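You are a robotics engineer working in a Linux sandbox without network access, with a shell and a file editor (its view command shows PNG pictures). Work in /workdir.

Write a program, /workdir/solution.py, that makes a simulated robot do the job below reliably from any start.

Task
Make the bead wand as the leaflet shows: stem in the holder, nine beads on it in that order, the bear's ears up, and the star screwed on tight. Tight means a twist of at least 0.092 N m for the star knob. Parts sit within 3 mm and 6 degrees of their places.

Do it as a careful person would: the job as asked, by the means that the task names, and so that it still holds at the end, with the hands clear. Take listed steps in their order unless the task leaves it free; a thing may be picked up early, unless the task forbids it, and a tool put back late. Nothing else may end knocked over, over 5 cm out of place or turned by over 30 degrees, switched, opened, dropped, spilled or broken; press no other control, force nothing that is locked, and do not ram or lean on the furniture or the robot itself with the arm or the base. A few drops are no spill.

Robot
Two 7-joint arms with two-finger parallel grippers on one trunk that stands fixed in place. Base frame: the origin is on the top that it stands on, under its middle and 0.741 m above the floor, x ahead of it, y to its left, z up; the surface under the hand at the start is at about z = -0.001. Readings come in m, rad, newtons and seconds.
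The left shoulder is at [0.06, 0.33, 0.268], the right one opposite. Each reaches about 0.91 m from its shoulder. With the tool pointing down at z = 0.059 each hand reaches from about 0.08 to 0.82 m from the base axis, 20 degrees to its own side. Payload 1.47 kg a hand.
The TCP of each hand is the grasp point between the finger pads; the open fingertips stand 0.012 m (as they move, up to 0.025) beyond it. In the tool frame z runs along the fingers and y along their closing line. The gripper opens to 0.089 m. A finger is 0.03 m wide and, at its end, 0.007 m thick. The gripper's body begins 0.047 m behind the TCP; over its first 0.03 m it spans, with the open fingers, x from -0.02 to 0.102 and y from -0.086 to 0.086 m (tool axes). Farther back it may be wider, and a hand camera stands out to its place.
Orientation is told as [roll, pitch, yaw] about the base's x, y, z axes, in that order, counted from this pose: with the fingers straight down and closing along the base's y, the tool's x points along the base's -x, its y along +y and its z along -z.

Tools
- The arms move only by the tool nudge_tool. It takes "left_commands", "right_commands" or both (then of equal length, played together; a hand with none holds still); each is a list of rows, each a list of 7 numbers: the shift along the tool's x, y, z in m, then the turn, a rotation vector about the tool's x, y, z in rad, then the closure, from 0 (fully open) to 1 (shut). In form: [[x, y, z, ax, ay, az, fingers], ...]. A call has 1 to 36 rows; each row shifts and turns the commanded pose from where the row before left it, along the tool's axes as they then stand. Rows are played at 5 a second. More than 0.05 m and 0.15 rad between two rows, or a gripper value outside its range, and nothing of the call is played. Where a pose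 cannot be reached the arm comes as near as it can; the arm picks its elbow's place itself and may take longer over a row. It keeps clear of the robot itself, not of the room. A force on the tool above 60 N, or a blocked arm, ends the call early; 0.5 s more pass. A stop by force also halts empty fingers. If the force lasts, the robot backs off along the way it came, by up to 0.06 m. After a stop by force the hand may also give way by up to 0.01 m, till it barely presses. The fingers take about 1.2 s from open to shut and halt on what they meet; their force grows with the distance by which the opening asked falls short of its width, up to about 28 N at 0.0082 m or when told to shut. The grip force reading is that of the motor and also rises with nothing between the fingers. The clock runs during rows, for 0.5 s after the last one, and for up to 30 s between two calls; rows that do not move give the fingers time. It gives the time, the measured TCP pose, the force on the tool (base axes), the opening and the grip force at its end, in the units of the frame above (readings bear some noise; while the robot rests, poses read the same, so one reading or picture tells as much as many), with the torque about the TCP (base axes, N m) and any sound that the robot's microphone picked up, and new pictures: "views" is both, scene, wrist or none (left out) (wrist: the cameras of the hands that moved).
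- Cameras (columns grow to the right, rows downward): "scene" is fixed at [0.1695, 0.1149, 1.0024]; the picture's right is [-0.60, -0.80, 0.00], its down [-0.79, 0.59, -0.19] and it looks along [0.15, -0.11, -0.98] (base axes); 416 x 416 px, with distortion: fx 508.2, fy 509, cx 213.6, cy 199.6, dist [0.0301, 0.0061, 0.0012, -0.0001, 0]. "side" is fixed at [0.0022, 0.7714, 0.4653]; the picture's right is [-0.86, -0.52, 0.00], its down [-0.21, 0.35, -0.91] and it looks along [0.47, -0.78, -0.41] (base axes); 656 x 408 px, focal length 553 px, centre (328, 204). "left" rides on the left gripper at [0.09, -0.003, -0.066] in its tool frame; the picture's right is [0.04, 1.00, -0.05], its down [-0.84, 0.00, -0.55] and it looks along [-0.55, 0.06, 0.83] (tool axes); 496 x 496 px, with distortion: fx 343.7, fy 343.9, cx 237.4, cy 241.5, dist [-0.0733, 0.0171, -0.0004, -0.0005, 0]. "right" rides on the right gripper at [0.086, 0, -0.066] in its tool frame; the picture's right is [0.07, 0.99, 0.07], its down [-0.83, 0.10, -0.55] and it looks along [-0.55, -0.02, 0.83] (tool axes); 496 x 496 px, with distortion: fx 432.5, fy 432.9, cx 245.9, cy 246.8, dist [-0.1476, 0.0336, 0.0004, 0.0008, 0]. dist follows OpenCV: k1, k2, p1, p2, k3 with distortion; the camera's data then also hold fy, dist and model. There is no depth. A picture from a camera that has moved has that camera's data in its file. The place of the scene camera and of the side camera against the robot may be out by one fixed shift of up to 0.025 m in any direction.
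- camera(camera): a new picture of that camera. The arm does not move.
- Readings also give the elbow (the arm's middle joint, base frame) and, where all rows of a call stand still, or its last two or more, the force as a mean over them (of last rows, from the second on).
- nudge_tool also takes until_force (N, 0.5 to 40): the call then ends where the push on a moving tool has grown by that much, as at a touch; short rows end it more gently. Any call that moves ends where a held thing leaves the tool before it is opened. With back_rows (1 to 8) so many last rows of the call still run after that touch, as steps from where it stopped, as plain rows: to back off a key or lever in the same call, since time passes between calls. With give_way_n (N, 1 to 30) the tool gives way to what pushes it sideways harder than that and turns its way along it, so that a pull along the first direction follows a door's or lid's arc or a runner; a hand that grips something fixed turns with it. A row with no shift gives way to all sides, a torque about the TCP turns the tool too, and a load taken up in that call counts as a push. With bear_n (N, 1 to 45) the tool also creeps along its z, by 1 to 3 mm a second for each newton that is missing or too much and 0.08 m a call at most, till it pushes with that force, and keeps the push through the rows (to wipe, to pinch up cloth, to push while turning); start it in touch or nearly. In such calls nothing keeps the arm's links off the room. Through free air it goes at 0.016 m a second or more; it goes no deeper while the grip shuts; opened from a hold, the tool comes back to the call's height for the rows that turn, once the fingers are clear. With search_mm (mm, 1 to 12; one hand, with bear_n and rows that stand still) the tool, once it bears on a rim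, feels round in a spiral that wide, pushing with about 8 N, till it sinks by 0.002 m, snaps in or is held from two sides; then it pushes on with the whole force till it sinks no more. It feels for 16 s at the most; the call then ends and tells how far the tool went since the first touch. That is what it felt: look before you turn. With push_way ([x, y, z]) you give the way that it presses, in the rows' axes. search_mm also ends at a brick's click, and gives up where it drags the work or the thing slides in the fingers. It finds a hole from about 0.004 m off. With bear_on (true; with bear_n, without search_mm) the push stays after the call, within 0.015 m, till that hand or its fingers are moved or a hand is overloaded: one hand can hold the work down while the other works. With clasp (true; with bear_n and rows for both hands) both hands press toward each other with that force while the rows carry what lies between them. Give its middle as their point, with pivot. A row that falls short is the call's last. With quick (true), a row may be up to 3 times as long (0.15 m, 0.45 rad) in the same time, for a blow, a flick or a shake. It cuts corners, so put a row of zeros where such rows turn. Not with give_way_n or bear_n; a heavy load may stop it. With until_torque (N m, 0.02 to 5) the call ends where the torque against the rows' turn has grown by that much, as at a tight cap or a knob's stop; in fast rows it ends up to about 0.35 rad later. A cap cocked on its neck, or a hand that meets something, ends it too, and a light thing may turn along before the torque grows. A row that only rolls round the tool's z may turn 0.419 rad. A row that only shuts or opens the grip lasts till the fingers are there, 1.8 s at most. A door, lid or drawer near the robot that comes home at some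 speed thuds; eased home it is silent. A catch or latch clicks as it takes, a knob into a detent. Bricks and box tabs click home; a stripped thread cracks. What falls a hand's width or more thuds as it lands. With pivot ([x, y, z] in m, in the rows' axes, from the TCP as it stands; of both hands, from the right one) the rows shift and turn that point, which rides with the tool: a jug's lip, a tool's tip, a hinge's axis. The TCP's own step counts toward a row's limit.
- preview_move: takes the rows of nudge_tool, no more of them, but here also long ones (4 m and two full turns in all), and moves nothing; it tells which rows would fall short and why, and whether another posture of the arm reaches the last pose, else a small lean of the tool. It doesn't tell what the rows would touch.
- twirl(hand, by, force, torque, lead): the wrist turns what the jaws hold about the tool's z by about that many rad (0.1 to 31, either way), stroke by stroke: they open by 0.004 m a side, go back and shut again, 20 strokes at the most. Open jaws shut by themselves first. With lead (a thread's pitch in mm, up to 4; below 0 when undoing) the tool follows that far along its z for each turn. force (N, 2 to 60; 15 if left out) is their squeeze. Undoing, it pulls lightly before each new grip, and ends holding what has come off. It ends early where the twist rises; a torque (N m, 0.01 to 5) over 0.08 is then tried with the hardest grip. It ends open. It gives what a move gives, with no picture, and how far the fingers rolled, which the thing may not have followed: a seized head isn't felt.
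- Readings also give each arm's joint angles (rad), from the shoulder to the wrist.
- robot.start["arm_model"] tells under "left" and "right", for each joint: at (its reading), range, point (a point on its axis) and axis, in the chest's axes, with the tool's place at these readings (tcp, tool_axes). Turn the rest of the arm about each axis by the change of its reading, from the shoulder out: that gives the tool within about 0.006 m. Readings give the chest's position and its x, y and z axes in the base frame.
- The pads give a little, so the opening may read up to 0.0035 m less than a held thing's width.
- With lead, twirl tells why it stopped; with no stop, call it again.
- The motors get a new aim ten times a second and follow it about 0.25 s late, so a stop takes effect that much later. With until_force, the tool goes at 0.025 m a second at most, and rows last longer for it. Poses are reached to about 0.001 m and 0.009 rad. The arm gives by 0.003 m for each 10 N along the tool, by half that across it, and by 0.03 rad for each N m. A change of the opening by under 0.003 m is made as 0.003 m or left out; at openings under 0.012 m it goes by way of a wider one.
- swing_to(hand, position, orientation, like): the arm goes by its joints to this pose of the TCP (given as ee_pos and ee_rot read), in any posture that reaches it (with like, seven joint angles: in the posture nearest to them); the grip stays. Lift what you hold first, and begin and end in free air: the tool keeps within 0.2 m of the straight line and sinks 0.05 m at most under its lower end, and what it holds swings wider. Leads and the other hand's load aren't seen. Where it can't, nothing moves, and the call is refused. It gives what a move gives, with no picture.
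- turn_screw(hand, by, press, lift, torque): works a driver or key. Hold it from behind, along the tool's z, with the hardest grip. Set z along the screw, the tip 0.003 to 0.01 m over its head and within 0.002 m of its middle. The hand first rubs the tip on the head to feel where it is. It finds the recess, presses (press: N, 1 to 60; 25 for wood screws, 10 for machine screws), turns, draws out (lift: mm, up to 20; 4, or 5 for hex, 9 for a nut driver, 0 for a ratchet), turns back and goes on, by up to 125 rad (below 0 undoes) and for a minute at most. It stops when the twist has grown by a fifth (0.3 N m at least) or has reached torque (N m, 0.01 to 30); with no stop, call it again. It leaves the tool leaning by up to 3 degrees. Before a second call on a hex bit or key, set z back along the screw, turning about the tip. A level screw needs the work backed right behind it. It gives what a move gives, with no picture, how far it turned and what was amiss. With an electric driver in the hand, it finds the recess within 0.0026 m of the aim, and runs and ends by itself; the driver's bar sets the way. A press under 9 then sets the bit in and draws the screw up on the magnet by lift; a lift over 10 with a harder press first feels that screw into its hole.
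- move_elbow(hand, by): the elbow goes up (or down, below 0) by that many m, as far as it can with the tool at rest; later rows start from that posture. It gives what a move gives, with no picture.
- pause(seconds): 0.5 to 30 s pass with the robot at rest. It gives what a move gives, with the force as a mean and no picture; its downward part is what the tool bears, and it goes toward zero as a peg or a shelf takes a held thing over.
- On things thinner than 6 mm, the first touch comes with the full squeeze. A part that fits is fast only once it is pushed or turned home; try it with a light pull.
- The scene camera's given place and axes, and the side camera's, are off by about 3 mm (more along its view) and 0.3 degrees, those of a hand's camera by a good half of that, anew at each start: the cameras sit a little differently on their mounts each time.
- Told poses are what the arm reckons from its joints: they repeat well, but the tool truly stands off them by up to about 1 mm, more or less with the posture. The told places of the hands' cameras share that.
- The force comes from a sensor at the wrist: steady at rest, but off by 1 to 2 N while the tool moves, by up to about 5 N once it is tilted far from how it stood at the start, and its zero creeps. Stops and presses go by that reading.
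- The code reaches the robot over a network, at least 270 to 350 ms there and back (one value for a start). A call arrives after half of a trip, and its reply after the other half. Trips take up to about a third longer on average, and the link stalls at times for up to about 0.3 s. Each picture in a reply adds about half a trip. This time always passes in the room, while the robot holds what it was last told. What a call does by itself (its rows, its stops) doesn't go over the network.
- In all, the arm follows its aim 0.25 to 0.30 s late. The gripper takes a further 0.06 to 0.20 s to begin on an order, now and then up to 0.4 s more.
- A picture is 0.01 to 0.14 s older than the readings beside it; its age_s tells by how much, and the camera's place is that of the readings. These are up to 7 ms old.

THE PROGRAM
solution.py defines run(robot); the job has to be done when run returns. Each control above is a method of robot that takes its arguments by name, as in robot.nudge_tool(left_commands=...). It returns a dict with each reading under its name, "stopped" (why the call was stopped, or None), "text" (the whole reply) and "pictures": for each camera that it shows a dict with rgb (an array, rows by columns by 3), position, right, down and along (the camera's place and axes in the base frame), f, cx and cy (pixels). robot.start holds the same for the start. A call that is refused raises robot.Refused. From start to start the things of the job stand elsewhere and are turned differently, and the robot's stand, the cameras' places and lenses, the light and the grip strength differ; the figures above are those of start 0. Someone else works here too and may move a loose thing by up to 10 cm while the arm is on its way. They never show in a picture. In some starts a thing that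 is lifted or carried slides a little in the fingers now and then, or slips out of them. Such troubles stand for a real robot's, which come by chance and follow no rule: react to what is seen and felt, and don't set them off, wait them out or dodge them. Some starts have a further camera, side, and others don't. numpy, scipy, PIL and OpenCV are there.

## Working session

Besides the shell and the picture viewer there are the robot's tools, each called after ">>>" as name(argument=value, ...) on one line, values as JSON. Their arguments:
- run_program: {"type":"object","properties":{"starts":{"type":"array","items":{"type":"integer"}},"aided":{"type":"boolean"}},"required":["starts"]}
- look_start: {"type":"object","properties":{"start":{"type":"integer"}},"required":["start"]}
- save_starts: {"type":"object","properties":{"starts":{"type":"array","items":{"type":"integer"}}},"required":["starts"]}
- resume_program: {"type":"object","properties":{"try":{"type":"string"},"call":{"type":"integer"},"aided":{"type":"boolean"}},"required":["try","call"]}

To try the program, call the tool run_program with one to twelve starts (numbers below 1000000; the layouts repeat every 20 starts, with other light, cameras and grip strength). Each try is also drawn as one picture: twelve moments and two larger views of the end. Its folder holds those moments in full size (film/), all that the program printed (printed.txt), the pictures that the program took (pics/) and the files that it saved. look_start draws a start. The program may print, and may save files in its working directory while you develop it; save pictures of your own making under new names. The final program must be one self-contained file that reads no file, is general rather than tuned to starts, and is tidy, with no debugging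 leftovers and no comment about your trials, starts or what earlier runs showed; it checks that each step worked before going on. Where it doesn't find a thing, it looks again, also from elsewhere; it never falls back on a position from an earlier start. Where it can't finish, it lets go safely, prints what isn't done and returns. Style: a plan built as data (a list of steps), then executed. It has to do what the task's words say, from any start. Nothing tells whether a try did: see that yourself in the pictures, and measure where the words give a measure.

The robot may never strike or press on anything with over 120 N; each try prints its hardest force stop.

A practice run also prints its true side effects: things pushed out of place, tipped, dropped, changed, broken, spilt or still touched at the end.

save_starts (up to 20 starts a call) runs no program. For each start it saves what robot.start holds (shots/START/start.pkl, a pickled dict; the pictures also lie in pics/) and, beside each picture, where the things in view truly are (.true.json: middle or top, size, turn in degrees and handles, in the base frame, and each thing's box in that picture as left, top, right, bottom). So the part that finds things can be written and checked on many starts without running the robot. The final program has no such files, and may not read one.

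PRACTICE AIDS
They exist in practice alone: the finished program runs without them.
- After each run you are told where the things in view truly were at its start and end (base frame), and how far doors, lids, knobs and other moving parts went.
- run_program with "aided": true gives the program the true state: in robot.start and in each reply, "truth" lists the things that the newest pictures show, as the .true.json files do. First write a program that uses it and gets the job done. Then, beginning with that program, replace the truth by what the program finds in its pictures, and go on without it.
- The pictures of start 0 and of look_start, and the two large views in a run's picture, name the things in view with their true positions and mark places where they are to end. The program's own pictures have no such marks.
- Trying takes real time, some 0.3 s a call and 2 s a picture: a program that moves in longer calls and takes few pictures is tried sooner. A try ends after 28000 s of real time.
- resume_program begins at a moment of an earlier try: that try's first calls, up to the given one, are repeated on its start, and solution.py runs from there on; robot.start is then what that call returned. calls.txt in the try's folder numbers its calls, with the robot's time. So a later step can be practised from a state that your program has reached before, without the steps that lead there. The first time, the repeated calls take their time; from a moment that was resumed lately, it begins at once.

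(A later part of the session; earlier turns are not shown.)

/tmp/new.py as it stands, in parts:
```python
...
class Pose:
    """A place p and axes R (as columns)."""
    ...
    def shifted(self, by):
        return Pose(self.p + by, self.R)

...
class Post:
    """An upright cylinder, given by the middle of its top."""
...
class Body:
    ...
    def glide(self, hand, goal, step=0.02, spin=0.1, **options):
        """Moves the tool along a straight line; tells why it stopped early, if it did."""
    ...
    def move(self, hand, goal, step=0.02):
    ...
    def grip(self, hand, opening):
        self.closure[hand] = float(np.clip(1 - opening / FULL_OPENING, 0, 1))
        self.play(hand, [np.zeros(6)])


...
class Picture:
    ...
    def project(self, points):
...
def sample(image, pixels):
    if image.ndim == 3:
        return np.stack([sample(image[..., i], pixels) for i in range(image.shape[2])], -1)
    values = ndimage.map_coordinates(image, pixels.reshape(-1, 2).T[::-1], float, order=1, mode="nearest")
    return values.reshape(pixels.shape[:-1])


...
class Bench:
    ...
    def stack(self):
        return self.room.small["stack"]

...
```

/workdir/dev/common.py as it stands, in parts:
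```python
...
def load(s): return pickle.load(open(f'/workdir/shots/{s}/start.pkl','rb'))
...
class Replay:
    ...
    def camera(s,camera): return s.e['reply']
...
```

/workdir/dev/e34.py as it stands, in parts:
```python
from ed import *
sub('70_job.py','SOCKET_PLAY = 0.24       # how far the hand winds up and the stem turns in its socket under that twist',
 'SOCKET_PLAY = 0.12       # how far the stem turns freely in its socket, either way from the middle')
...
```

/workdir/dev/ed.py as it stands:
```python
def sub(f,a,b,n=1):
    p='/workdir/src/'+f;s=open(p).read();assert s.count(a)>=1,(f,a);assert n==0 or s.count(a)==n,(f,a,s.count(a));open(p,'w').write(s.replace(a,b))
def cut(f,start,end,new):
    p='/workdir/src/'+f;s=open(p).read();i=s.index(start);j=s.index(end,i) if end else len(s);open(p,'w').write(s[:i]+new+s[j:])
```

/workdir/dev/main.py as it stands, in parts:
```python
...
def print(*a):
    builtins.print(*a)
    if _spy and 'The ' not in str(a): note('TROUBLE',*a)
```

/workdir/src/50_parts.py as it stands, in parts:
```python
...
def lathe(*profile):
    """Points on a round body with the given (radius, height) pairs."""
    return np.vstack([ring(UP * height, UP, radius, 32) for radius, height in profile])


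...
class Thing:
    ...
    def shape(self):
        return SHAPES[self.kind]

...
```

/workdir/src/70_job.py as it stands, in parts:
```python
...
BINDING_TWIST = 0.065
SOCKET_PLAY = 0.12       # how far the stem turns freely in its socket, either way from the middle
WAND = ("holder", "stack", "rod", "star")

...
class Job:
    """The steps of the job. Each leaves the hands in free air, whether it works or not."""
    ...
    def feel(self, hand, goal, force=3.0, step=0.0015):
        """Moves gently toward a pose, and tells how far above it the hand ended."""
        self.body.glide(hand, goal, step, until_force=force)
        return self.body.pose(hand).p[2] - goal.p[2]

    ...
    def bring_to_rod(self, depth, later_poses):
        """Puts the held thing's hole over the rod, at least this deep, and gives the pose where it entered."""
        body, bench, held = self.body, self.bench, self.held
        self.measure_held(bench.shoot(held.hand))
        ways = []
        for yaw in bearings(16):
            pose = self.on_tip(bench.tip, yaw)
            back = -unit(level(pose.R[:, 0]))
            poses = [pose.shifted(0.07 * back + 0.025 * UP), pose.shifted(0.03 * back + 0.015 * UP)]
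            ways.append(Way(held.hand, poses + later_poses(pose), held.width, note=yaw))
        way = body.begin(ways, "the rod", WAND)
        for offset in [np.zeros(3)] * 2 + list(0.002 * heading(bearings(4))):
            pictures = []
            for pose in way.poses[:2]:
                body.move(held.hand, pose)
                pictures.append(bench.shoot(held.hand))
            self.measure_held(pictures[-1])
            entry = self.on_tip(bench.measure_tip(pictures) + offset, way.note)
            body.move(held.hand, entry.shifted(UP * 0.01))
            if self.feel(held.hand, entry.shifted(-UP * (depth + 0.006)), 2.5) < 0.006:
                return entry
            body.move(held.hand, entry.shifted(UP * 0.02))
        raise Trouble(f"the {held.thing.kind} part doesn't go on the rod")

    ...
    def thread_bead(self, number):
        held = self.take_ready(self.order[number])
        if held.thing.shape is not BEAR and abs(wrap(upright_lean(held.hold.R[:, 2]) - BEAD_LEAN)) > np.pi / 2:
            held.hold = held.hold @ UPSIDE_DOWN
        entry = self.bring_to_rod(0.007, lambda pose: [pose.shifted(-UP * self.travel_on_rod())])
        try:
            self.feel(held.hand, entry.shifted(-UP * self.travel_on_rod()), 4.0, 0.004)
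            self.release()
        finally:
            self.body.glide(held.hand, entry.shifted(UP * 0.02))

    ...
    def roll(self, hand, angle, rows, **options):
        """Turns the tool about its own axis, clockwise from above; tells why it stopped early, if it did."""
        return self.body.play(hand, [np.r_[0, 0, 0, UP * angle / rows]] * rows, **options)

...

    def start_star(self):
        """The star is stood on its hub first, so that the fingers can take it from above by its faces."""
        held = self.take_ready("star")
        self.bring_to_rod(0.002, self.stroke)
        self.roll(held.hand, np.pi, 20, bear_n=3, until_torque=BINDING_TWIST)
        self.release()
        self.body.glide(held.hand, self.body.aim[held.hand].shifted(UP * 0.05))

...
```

>>> resume_program(try="038_start156", call=393, aided=true)

```text
start 156: the program ran to its end; ended at 790 s after 1 calls; force stops 0; side effects: wand star is still touched; picture: runs/039_start156/film.png
truly, at the start (base frame, m): wand stem middle [0.415, 0.049, 0.016], turned -5.0 degrees; white ring bead middle [0.388, -0.179, 0.004], turned 73.0 degrees; purple round bead middle [0.163, -0.18, 0.006], turned -81.0 degrees; yellow cube bead middle [0.251, 0.247, 0.006], turned -32.0 degrees; pink round bead middle [0.277, 0.191, 0.006], turned 52.0 degrees; bear head bead middle [0.231, -0.185, 0.009], turned -44.0 degrees; green round bead middle [0.186, -0.251, 0.006], turned -34.0 degrees; blue cube bead middle [0.398, 0.204, 0.006], turned 140.0 degrees; pink round bead middle [0.29, -0.197, 0.006], turned 32.0 degrees; white ring bead middle [0.274, -0.01, 0.004], turned 2.0 degrees; star knob middle [0.36, -0.221, 0.005], turned -170.0 degrees; red cube bead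 middle [0.32, 0.101, 0.006], turned -90.0 degrees; wand leaflet middle [0.573, -0.113, 0.125], turned -99.0 degrees; orange round bead middle [0.212, -0.313, 0.006], turned -89.0 degrees; yellow lidded tub middle [0.556, -0.599, 0.029], turned -70.0 degrees; white lidded tub middle [0.672, 0.254, 0.029], turned -78.0 degrees
truly, at the end (base frame, m): wand stem middle [0.31, -0.11, 0.114], turned -97.0 degrees; white ring bead middle [0.31, -0.11, 0.082], turned 90.0 degrees; purple round bead middle [0.31, -0.11, 0.095], turned -88.0 degrees; yellow cube bead middle [0.311, -0.11, 0.111], turned -154.0 degrees; pink round bead middle [0.31, -0.11, 0.194], turned 79.0 degrees; bear head bead middle [0.31, -0.111, 0.144], turned 8.0 degrees; green round bead middle [0.31, -0.11, 0.163], turned 18.0 degrees; blue cube bead middle [0.31, -0.111, 0.178], turned -66.0 degrees; pink round bead middle [0.31, -0.111, 0.126], turned 33.0 degrees; white ring bead middle [0.31, -0.11, 0.207], turned -19.0 degrees; star knob middle [0.31, -0.11, 0.238], turned 67.0 degrees; wand leaflet middle [0.573, -0.113, 0.125], turned -99.0 degrees; red cube bead middle [0.32, 0.101, 0.006], turned -90.0 degrees; orange round bead middle [0.212, -0.313, 0.006], turned -89.0 degrees
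 as was asked; the commanded pose now lies on the row's line, as far along as the tool got
time 788.9
right_ee_pos [0.3111, -0.1098, 0.2614]
right_ee_rot [0.0, 0.003, -1.97]
right_ft_force [0.1, 1.4, -0.6]
right_wrist_torque [-0.02, -0.08, 0.01]
right_opening 0.0109
right_grasp_force 27.3
right_joint angles [0.778, -0.489, -0.051, 2.405, -0.023, 1.222, -0.429]
right_elbow [-0.0031, -0.3961, 0.5509]
right joints allow a turn about the tool's z of [4.363, -3.84]
{'name': 'wand stem', 'centre': [0.31, -0.11, 0.114], 'size': [0.013, 0.015, 0.215], 'yaw': -97.0, 'tilt': 0, 'foot_top_z': [0.007, 0.221]}
{'name': 'white ring bead', 'centre': [0.31, -0.11, 0.082], 'size': [0.018, 0.018, 0.011], 'yaw': 90.0, 'tilt': 0, 'foot_top_z': [0.077, 0.087]}
{'name': 'purple round bead', 'centre': [0.31, -0.11, 0.095], 'size': [0.019, 0.019, 0.016], 'yaw': -88.0, 'tilt': 0, 'foot_top_z': [0.087, 0.103]}
{'name': 'yellow cube bead', 'centre': [0.311, -0.11, 0.111], 'size': [0.016, 0.016, 0.016], 'yaw': -154.0, 'tilt': 0, 'foot_top_z': [0.103, 0.118]}
{'name': 'pink round bead', 'centre': [0.31, -0.11, 0.194], 'size': [0.019, 0.019, 0.016], 'yaw': 79.0, 'tilt': 0, 'foot_top_z': [0.186, 0.202]}
{'name': 'bear head bead', 'centre': [0.31, -0.111, 0.144], 'size': [0.026, 0.026, 0.021], 'yaw': 8.0, 'tilt': 0, 'foot_top_z': [0.134, 0.155]}
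{'name': 'green round bead', 'centre': [0.31, -0.11, 0.163], 'size': [0.019, 0.019, 0.016], 'yaw': 18.0, 'tilt': 0, 'foot_top_z': [0.155, 0.17]}
{'name': 'blue cube bead', 'centre': [0.31, -0.111, 0.178], 'size': [0.016, 0.016, 0.016], 'yaw': -66.0, 'tilt': 180, 'foot_top_z': [0.17, 0.186]}
{'name': 'pink round bead', 'centre': [0.31, -0.111, 0.126], 'size': [0.019, 0.019, 0.016], 'yaw': 33.0, 'tilt': 0, 'foot_top_z': [0.118, 0.134]}
{'name': 'white ring bead', 'centre': [0.31, -0.11, 0.207], 'size': [0.018, 0.018, 0.011], 'yaw': -19.0, 'tilt': 0, 'foot_top_z': [0.201, 0.212]}
{'name': 'star knob', 'centre': [0.31, -0.11, 0.238], 'size': [0.034, 0.014, 0.044], 'yaw': 67.0, 'tilt': 0, 'foot_top_z': [0.216, 0.26]}
{'name': 'wand leaflet', 'centre': [0.573, -0.113, 0.125], 'size': [0.403, 0.185, 0.254], 'yaw': -99.0, 'tilt': 0, 'foot_top_z': [-0.002, 0.253]}
{'name': 'red cube bead', 'centre': [0.32, 0.101, 0.006], 'size': [0.016, 0.016, 0.016], 'yaw': -90.0, 'tilt': 0, 'foot_top_z': [-0.002, 0.014]}
{'name': 'orange round bead', 'centre': [0.212, -0.313, 0.006], 'size': [0.019, 0.019, 0.016], 'yaw': -89.0, 'tilt': 0, 'foot_top_z': [-0.002, 0.014]}
```

```bash
cd /workdir && cat > solution.py <<'E'
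def run(robot):
    out=open('steps.txt','w')
    def show(tag,r):
        T={t['name']:t for t in robot.camera(camera='right')['truth']}
        s=T['star knob'];w=T['wand stem']
        print(tag,r['right_ee_pos'],r['right_ft_force'],r['right_wrist_torque'],'star',s['centre'],s['foot_top_z'],s['tilt'],'stem',w['foot_top_z'],w['tilt'],file=out)
    show('start',robot.start)
    show('down',robot.nudge_tool(right_commands=[[0,0,.007,0,0,0,1]]+[[0]*6+[1]]*2))
    for i in range(10):
        r=robot.nudge_tool(right_commands=[[0,0,.001,0,0,0,1]]+[[0]*6+[1]]*2);show(i,r)
        if r['right_ft_force'][2]>6:break
    out.close()
E
```

```text
(no output)
```

>>> resume_program(try="038_start156", call=392, aided=true)

```text
start 156: the program ran to its end; ended at 804 s after 19 calls; force stops 0; side effects: wand star is still touched; picture: runs/040_start156/film.png
truly, at the start (base frame, m): wand stem middle [0.415, 0.049, 0.016], turned -5.0 degrees; white ring bead middle [0.388, -0.179, 0.004], turned 73.0 degrees; purple round bead middle [0.163, -0.18, 0.006], turned -81.0 degrees; yellow cube bead middle [0.251, 0.247, 0.006], turned -32.0 degrees; pink round bead middle [0.277, 0.191, 0.006], turned 52.0 degrees; bear head bead middle [0.231, -0.185, 0.009], turned -44.0 degrees; green round bead middle [0.186, -0.251, 0.006], turned -34.0 degrees; blue cube bead middle [0.398, 0.204, 0.006], turned 140.0 degrees; pink round bead middle [0.29, -0.197, 0.006], turned 32.0 degrees; white ring bead middle [0.274, -0.01, 0.004], turned 2.0 degrees; star knob middle [0.36, -0.221, 0.005], turned -170.0 degrees; red cube bead middle [0.32, 0.101, 0.006], turned -90.0 degrees; wand leaflet middle [0.573, -0.113, 0.125], turned -99.0 degrees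; orange round bead middle [0.212, -0.313, 0.006], turned -89.0 degrees; yellow lidded tub middle [0.556, -0.599, 0.029], turned -70.0 degrees; white lidded tub middle [0.672, 0.254, 0.029], turned -78.0 degrees
truly, at the end (base frame, m): wand stem middle [0.31, -0.11, 0.113], turned -97.0 degrees; white ring bead middle [0.31, -0.11, 0.081], turned 91.0 degrees; purple round bead middle [0.31, -0.11, 0.094], turned -88.0 degrees; yellow cube bead middle [0.311, -0.11, 0.11], turned -155.0 degrees; pink round bead middle [0.311, -0.11, 0.193], turned 79.0 degrees; bear head bead middle [0.31, -0.111, 0.143], turned 8.0 degrees; green round bead middle [0.31, -0.11, 0.162], turned 18.0 degrees; blue cube bead middle [0.31, -0.111, 0.177], turned -66.0 degrees; pink round bead middle [0.31, -0.111, 0.125], turned 32.0 degrees; white ring bead middle [0.311, -0.11, 0.206], turned -19.0 degrees; star knob middle [0.311, -0.11, 0.237], turned 67.0 degrees; wand leaflet middle [0.573, -0.113, 0.125], turned -99.0 degrees; red cube bead middle [0.32, 0.101, 0.006], turned -90.0 degrees; orange round bead middle [0.212, -0.313, 0.006], turned -89.0 degrees
```

```bash
cd /workdir && cat runs/040_start156/steps.txt; head -3 runs/039_start156/printed.txt; grep -n "def sample" -A8 src/40_picture.py; grep -n "def chain" -A5 src/20_arm.py; sed -n 1,60p src/40_picture.py
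```

```text
start [0.3106, -0.1109, 0.2736] [-0.4, 0.1, 1.0] [-0.04, -0.07, 0.01] star [0.31, -0.111, 0.249] [0.227, 0.271] 2 stem [0.006, 0.221] 0
down [0.3106, -0.1102, 0.2663] [-0.3, 0.5, 0.6] [-0.1, -0.05, 0.01] star [0.31, -0.11, 0.243] [0.22, 0.265] 2 stem [0.006, 0.221] 0
0 [0.311, -0.1104, 0.2652] [-0.6, 1.0, 0.5] [-0.17, -0.1, 0.01] star [0.31, -0.11, 0.242] [0.219, 0.264] 2 stem [0.006, 0.221] 0
1 [0.3108, -0.1105, 0.2641] [-0.1, 0.4, 0.6] [-0.08, -0.03, 0.01] star [0.31, -0.11, 0.241] [0.218, 0.263] 2 stem [0.006, 0.221] 0
2 [0.311, -0.1102, 0.2632] [-0.3, 0.6, 0.6] [-0.12, -0.06, 0.01] star [0.31, -0.11, 0.239] [0.217, 0.262] 2 stem [0.006, 0.221] 0
3 [0.3108, -0.1105, 0.2623] [-0.4, 0.6, 0.5] [-0.11, -0.07, 0.01] star [0.31, -0.11, 0.238] [0.216, 0.261] 2 stem [0.006, 0.221] 0
4 [0.311, -0.1102, 0.261] [0.2, 1.2, -0.2] [0.09, -0.09, 0.01] star [0.31, -0.11, 0.237] [0.215, 0.259] 0 stem [0.006, 0.221] 0
5 [0.311, -0.1103, 0.2608] [0.0, 1.7, 3.1] [0.03, -0.1, 0.01] star [0.31, -0.11, 0.237] [0.215, 0.259] 0 stem [0.006, 0.221] 0
6 [0.3109, -0.1106, 0.2608] [-0.1, 1.7, 4.8] [0.05, -0.09, 0.01] star [0.31, -0.11, 0.237] [0.215, 0.259] 0 stem [0.006, 0.221] 0
7 [0.3115, -0.11, 0.2608] [-0.4, 1.1, 6.5] [-0.03, -0.01, 0.01] star [0.311, -0.11, 0.237] [0.215, 0.259] 0 stem [0.006, 0.221] 0
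stopped stopped in row 10 (right hand): the force on the tool changed by as much as was asked; the commanded pose now lies on the row's line, as far along as the tool got
time 788.9
right_ee_pos [0.3111, -0.1098, 0.2614]
91:def sample(image, pixels):
92-    if image.ndim == 3:
93-        return np.stack([sample(image[..., i], pixels) for i in range(image.shape[2])], -1)
94-    values = ndimage.map_coordinates(image, pixels.reshape(-1, 2).T[::-1], float, order=1, mode="nearest")
95-    return values.reshape(pixels.shape[:-1])
96-
97-
98-def walk_round(corners):
99-    """Even steps round a convex polygon: the side of each, how far along it, and the outward normal."""
15:def chain(start, end, radius, count):
16-    """Balls (x, y, z, radius) in a row."""
17-    return np.column_stack([np.linspace(start, end, count), np.broadcast_to(radius, count)])
18-
19-
20-def hand_balls(opening):
# ------------------------------------------------------------------------------------------------
# Pictures
# ------------------------------------------------------------------------------------------------

HUES = {"red": 2, "orange": 24, "brown": 22, "yellow": 47, "green": 147, "blue": 208, "purple": 261, "pink": 336}


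class Picture:
    """A picture with its camera, its colours balanced so that the table is a grey of brightness 1."""

    def __init__(self, data, shift=0.0, grey=None):
        self.rgb = np.asarray(data["rgb"], np.float32)
        axes = turn(turn_vector(np.array([data["right"], data["down"], data["along"]], float).T))
        self.camera = Pose(np.array(data["position"], float) + axes @ np.broadcast_to(shift, 3), axes)
        self.focal = np.array([data["f"], data.get("fy", data["f"])], float)
        self.centre = np.array([data["cx"], data["cy"]], float)
        self.distortion = np.array(data.get("dist", np.zeros(5)), float)
        self.size = np.array(self.rgb.shape[1::-1])
        coarse = self.rgb[::6, ::6].reshape(-1, 3)
        plain = coarse[(coarse.max(1) > 45) & (coarse.min(1) > 0.6 * coarse.max(1))]
        self.grey = np.median(plain if len(plain) else coarse, 0) + 1e-3
        balance = self.grey if grey is None else grey * self.grey.mean() / np.mean(grey)
        self.colour = (self.rgb / balance).astype(np.float32)
        smooth = cv2.GaussianBlur(self.colour, (0, 0), 0.8)
        self.hue, self.saturation, self.value = cv2.split(cv2.cvtColor(smooth, cv2.COLOR_RGB2HSV))
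        self.light = self.colour @ np.float32([0.3, 0.59, 0.11])
        self.vivid = (self.saturation > 0.25) & (self.saturation * self.value > 0.2)
        self.hidden = np.zeros(self.light.shape, np.uint8)
        self.tool = None

    def depth(self, points):
        return self.camera.into(points)[..., 2]

    def pixel_size(self, point):
        return self.depth(point) / self.focal[0]

    def project(self, points):
        seen = self.camera.into(points)
        x, y = np.moveaxis(np.clip(seen[..., :2] / np.maximum(seen[..., 2:], 1e-3), -50, 50), -1, 0)
        k1, k2, p1, p2, k3 = self.distortion
        r2 = np.minimum(x * x + y * y, 1.6)
        gain = 1 + r2 * (k1 + r2 * (k2 + r2 * k3))
        return self.centre + self.focal * np.stack([x * gain + 2 * p1 * x * y + p2 * (r2 + 2 * x * x),
                                                    y * gain + p1 * (r2 + 2 * y * y) + 2 * p2 * x * y], -1)

    def rays(self, pixels):
        pixels = np.asarray(pixels, float)
        flat = cv2.undistortPointsIter(((pixels - self.centre) / self.focal).reshape(-1, 1, 2), np.eye(3),
                                       self.distortion, None, None, (cv2.TERM_CRITERIA_COUNT, 12, 0))[:, 0]
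        return unit(np.column_stack([flat, np.ones(len(flat))]) @ self.camera.R.T).reshape(*pixels.shape[:-1], 3)

    def on_plane(self, pixels, point, normal=UP):
        rays = self.rays(pixels)
        return self.camera.p + rays * ((point - self.camera.p) @ normal / (rays @ normal))[..., None]

    def inside(self, pixels, border=0):
        return np.all((pixels >= border) & (pixels <= self.size - 1 - border), -1)

    def tinted(self, hue, within):
        return self.vivid & (np.abs(wrap(self.hue - hue, 360)) < within)
```

```bash
cd /workdir/dev && python - <<'E'
from ed import *
sub('70_job.py',"""            body.move(held.hand, entry.shifted(UP * 0.01))
            if self.feel(held.hand, entry.shifted(-UP * (depth + 0.006)), 2.5) < 0.006:
                return entry
""","""            body.move(held.hand, entry.shifted(UP * 0.01))
            short = self.feel(held.hand, entry.shifted(-UP * (depth + 0.006)), 2.5) > 0.006
            if not short or (held.thing.shape is STAR and self.wand_follows(held.hand)):
                return entry
""")
sub('70_job.py',"""    def start_star(self):
""",'''    def wand_follows(self, hand):
        """Sways the held star a little, and tells whether the beads sway along: then it has caught the rod."""
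        body, bench, middle = self.body, self.bench, self.body.aim[hand]
        beads = bench.stack.top + bench.scale * lathe(*((ROUND.reach, -depth) for depth in np.linspace(0.005, 0.04, 8)))
        looks = []
        body.glide(hand, middle.shifted(UP * SWAY))
        for sway in (SWAY * middle.R[:, 1], -SWAY * middle.R[:, 1]):
            body.glide(hand, middle.shifted(UP * SWAY + sway))
            picture = bench.shoot(hand)
            looks.append(sample(picture.colour, picture.project([beads, beads + 0.6 * sway])))
        body.glide(hand, middle)
        change_if_still, change_if_swayed = norm(looks[0] - looks[1]).mean(1)
        return change_if_swayed < change_if_still

    def start_star(self):
''')
sub('70_job.py',"self.bring_to_rod(0.002, self.stroke)","self.bring_to_rod(0.005, self.stroke)")
sub('70_job.py',"""WAND = (""","""SWAY = 0.002             # well within the play that the socket leaves to the rod's tip
WAND = (""")
E
cat > t_sway.py <<'E'

def run(robot):
    import builtins
    out=open('steps.txt','w')
    def P(*a): builtins.print(*a,file=out,flush=True)
    import pickle
    st=robot.start
    if 'arm_model' not in st: st['arm_model']=ARM
    st['pictures']={h:robot.camera(camera=h)['pictures'][h] for h in HANDS}
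    job=Job(robot);body,bench=job.body,job.bench;bench.scale=1.075;body.closure['right']=1.0
    job.room.small['stack']=Post(np.array([0.3103,-0.1101,0.211]),0.013)
    def show(tag):
        T={t['name']:t for t in robot.camera(camera='right')['truth']};r=body.reading
        s=T['star knob'];w=T['wand stem']
        P(tag,r['right_ee_pos'],r['right_ft_force'],r['right_wrist_torque'],'star',s['centre'],s['foot_top_z'],s['tilt'],'stem',w['foot_top_z'],w['tilt'])
    sh=bench.shoot
    def shoot(h): p=sh(h);show('   sway');return p
    bench.shoot=shoot
    global norm
    n0=norm
    def norm(v):
        r=n0(v)
        if np.shape(r)==(2,256): P('   changes',r.mean(1))
        return r
    top=body.aim['right']
    for off in [(0.0055,0),(0,0.0045),(-0.0045,0),(0,-0.004),(0.003,0),(0.002,0),(0,0)]:
        pose=Pose(np.array([0.3108,-0.1103,0.2765])+top.R[:,:2]@off,top.R)
        body.move('right',pose)
        job.feel('right',pose.shifted(-UP*0.021),2.5);show(str(off))
        f=job.wand_follows('right');P('follows',f)
        if f: break
        body.move('right',pose)
    job.roll('right', np.pi, 20, bear_n=3, until_torque=BINDING_TWIST);show('turned')
    body.grip('right',0.022);body.glide('right',body.aim['right'].shifted(UP*.05));show('end')
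E
cd .. && python - <<'E' > /tmp/arm.py
import pickle
s=pickle.load(open('/workdir/shots/1016/start.pkl','rb'));print('ARM=',repr(s['arm_model']))
E
cat src/*.py /tmp/arm.py dev/t_sway.py > solution.py && python -c "import solution"
```

```text
(no output)
```

>>> resume_program(try="038_start156", call=392, aided=true)

```text
start 156: the program ran to its end; ended at 866 s after 78 calls; force stops 0; side effects: none; picture: runs/041_start156/film.png
truly, at the start (base frame, m): wand stem middle [0.415, 0.049, 0.016], turned -5.0 degrees; white ring bead middle [0.388, -0.179, 0.004], turned 73.0 degrees; purple round bead middle [0.163, -0.18, 0.006], turned -81.0 degrees; yellow cube bead middle [0.251, 0.247, 0.006], turned -32.0 degrees; pink round bead middle [0.277, 0.191, 0.006], turned 52.0 degrees; bear head bead middle [0.231, -0.185, 0.009], turned -44.0 degrees; green round bead middle [0.186, -0.251, 0.006], turned -34.0 degrees; blue cube bead middle [0.398, 0.204, 0.006], turned 140.0 degrees; pink round bead middle [0.29, -0.197, 0.006], turned 32.0 degrees; white ring bead middle [0.274, -0.01, 0.004], turned 2.0 degrees; star knob middle [0.36, -0.221, 0.005], turned -170.0 degrees; red cube bead middle [0.32, 0.101, 0.006], turned -90.0 degrees; wand leaflet middle [0.573, -0.113, 0.125], turned -99.0 degrees; orange round bead middle [0.212, -0.313, 0.006], turned -89.0 degrees; yellow lidded tub middle [0.556, -0.599, 0.029], turned -70.0 degrees; white lidded tub middle [0.672, 0.254, 0.029], turned -78.0 degrees
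truly, at the end (base frame, m): wand stem middle [0.31, -0.11, 0.113], turned -102.0 degrees; white ring bead middle [0.31, -0.11, 0.081], turned 84.0 degrees; purple round bead middle [0.31, -0.11, 0.094], turned -94.0 degrees; yellow cube bead middle [0.311, -0.109, 0.11], turned -163.0 degrees; pink round bead middle [0.31, -0.11, 0.193], turned 73.0 degrees; bear head bead middle [0.31, -0.11, 0.144], turned 2.0 degrees; green round bead middle [0.31, -0.11, 0.162], turned 12.0 degrees; blue cube bead middle [0.31, -0.111, 0.177], turned -72.0 degrees; pink round bead middle [0.31, -0.11, 0.125], turned 25.0 degrees; white ring bead middle [0.31, -0.11, 0.206], turned -24.0 degrees; star knob middle [0.31, -0.11, 0.237], turned -112.0 degrees; wand leaflet middle [0.573, -0.113, 0.125], turned -99.0 degrees; red cube bead middle [0.32, 0.101, 0.006], turned -90.0 degrees; orange round bead middle [0.212, -0.313, 0.006], turned -89.0 degrees
```

```bash
cd /workdir && cat runs/041_start156/steps.txt
```

```text
(0.0055, 0) [0.3135, -0.1047, 0.2623] [0.0, 0.6, 1.0] [-0.11, -0.01, 0.01] star [0.312, -0.105, 0.243] [0.221, 0.265] 0 stem [0.006, 0.221] 0
   sway [0.3153, -0.1061, 0.2645] [-0.6, 0.3, 0.7] [-0.07, -0.09, 0.01] star [0.314, -0.106, 0.245] [0.223, 0.266] 0 stem [0.006, 0.221] 0
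   sway [0.3115, -0.1041, 0.2644] [-0.7, 0.5, 0.8] [-0.09, -0.11, 0.01] star [0.311, -0.104, 0.244] [0.222, 0.266] 0 stem [0.006, 0.221] 0
   changes [0.05963777 0.27276366]
follows False
(0, 0.0045) [0.3149, -0.1118, 0.2627] [-0.3, 0.5, 1.4] [-0.1, -0.03, 0.02] star [0.314, -0.112, 0.243] [0.221, 0.265] 0 stem [0.006, 0.221] 0
   sway [0.3169, -0.1135, 0.2646] [-0.3, 0.8, 0.5] [-0.14, -0.04, 0.01] star [0.315, -0.113, 0.245] [0.223, 0.266] 0 stem [0.006, 0.221] 0
   sway [0.3129, -0.1113, 0.2644] [0.1, 0.8, 0.6] [-0.14, 0.01, 0.01] star [0.312, -0.112, 0.244] [0.223, 0.266] 0 stem [0.006, 0.221] 0
   changes [0.05290009 0.28082283]
follows False
(-0.0045, 0) [0.3093, -0.1146, 0.2624] [-0.5, 0.5, 1.3] [-0.11, -0.07, 0.01] star [0.308, -0.114, 0.243] [0.221, 0.265] 0 stem [0.006, 0.221] 0
   sway [0.3109, -0.1161, 0.2645] [-0.4, 0.9, 0.9] [-0.16, -0.06, 0.01] star [0.31, -0.116, 0.245] [0.223, 0.267] 0 stem [0.006, 0.221] 0
   sway [0.3066, -0.1136, 0.2648] [0.0, 0.9, 0.4] [-0.15, -0.01, 0.01] star [0.306, -0.114, 0.244] [0.222, 0.267] 0 stem [0.006, 0.221] 0
   changes [0.0561179  0.27068374]
follows False
(0, -0.004) [0.3067, -0.1091, 0.2627] [-0.2, 0.6, 0.8] [-0.13, -0.03, 0.01] star [0.306, -0.109, 0.243] [0.221, 0.265] 0 stem [0.006, 0.221] 0
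   sway [0.3084, -0.1101, 0.2647] [-0.4, 0.9, 0.4] [-0.16, -0.06, 0.01] star [0.308, -0.11, 0.244] [0.222, 0.266] 0 stem [0.006, 0.221] 0
   sway [0.3046, -0.108, 0.2641] [-0.1, 0.6, 0.5] [-0.12, -0.02, 0.01] star [0.304, -0.108, 0.244] [0.222, 0.266] 0 stem [0.006, 0.221] 0
   changes [0.07999102 0.26059209]
follows False
(0.003, 0) [0.3124, -0.1071, 0.2626] [-0.2, 1.0, 1.0] [-0.18, -0.03, 0.02] star [0.311, -0.107, 0.243] [0.221, 0.265] 0 stem [0.006, 0.221] 0
   sway [0.3134, -0.1083, 0.2644] [-0.5, 0.8, 0.5] [-0.15, -0.08, 0.01] star [0.312, -0.108, 0.244] [0.222, 0.266] 0 stem [0.006, 0.221] 0
   sway [0.31, -0.1066, 0.2643] [-0.2, 0.9, 0.8] [-0.16, -0.04, 0.01] star [0.309, -0.107, 0.244] [0.222, 0.266] 0 stem [0.006, 0.221] 0
   changes [0.0756661  0.27357396]
follows False
(0.002, 0) [0.3111, -0.1085, 0.2571] [-0.5, 0.7, 1.5] [-0.2, -0.07, 0.01] star [0.31, -0.109, 0.237] [0.215, 0.259] 0 stem [0.006, 0.221] 0
   sway [0.3128, -0.1095, 0.2585] [-1.0, 0.8, -0.6] [-0.14, 0.03, 0.01] star [0.312, -0.11, 0.239] [0.217, 0.261] 0 stem [0.007, 0.222] 0
   sway [0.3097, -0.1079, 0.2585] [0.6, 0.1, 0.3] [-0.25, -0.14, 0.01] star [0.309, -0.108, 0.239] [0.217, 0.261] 1 stem [0.008, 0.222] 1
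   changes [0.31700401 0.07086833]
follows True
turned [0.311, -0.1088, 0.257] [-0.4, -1.6, 3.6] [-0.52, -0.06, 0.03] star [0.311, -0.107, 0.237] [0.215, 0.259] 1 stem [0.006, 0.221] 1
end [0.3112, -0.1097, 0.307] [-0.3, 0.5, 0.5] [-0.1, -0.06, 0.01] star [0.31, -0.11, 0.237] [0.215, 0.259] 0 stem [0.006, 0.221] 0
```

```bash
cd /workdir/dev && python - <<'E'
from ed import *
sub('70_job.py',"""            short = self.feel(held.hand, entry.shifted(-UP * (depth + 0.006)), 2.5) > 0.006
            if not short or (held.thing.shape is STAR and self.wand_follows(held.hand)):
                return entry
""","""            short_by = self.feel(held.hand, entry.shifted(-UP * depth), 2.5)
            is_on = self.wand_follows(held.hand) if held.thing.shape is STAR else short_by < 0.006
            if is_on:
                return entry
""")
sub('70_job.py','''"""Puts the held thing's hole over the rod, at least this deep, and gives the pose where it entered."""''','''"""Puts the held thing's hole over the rod, up to this deep, and gives the pose where it entered."""''')
sub('70_job.py',"self.bring_to_rod(0.005, self.stroke)","self.bring_to_rod(0.01, self.stroke)")
sub('70_job.py',"self.bring_to_rod(0.007, lambda","self.bring_to_rod(0.013, lambda")
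E
cd .. && cat src/*.py > solution.py && python -c "import solution" && awk 'length>120' solution.py | wc -l && cp solution.py dev/final_v4.py
```

```text
0
```

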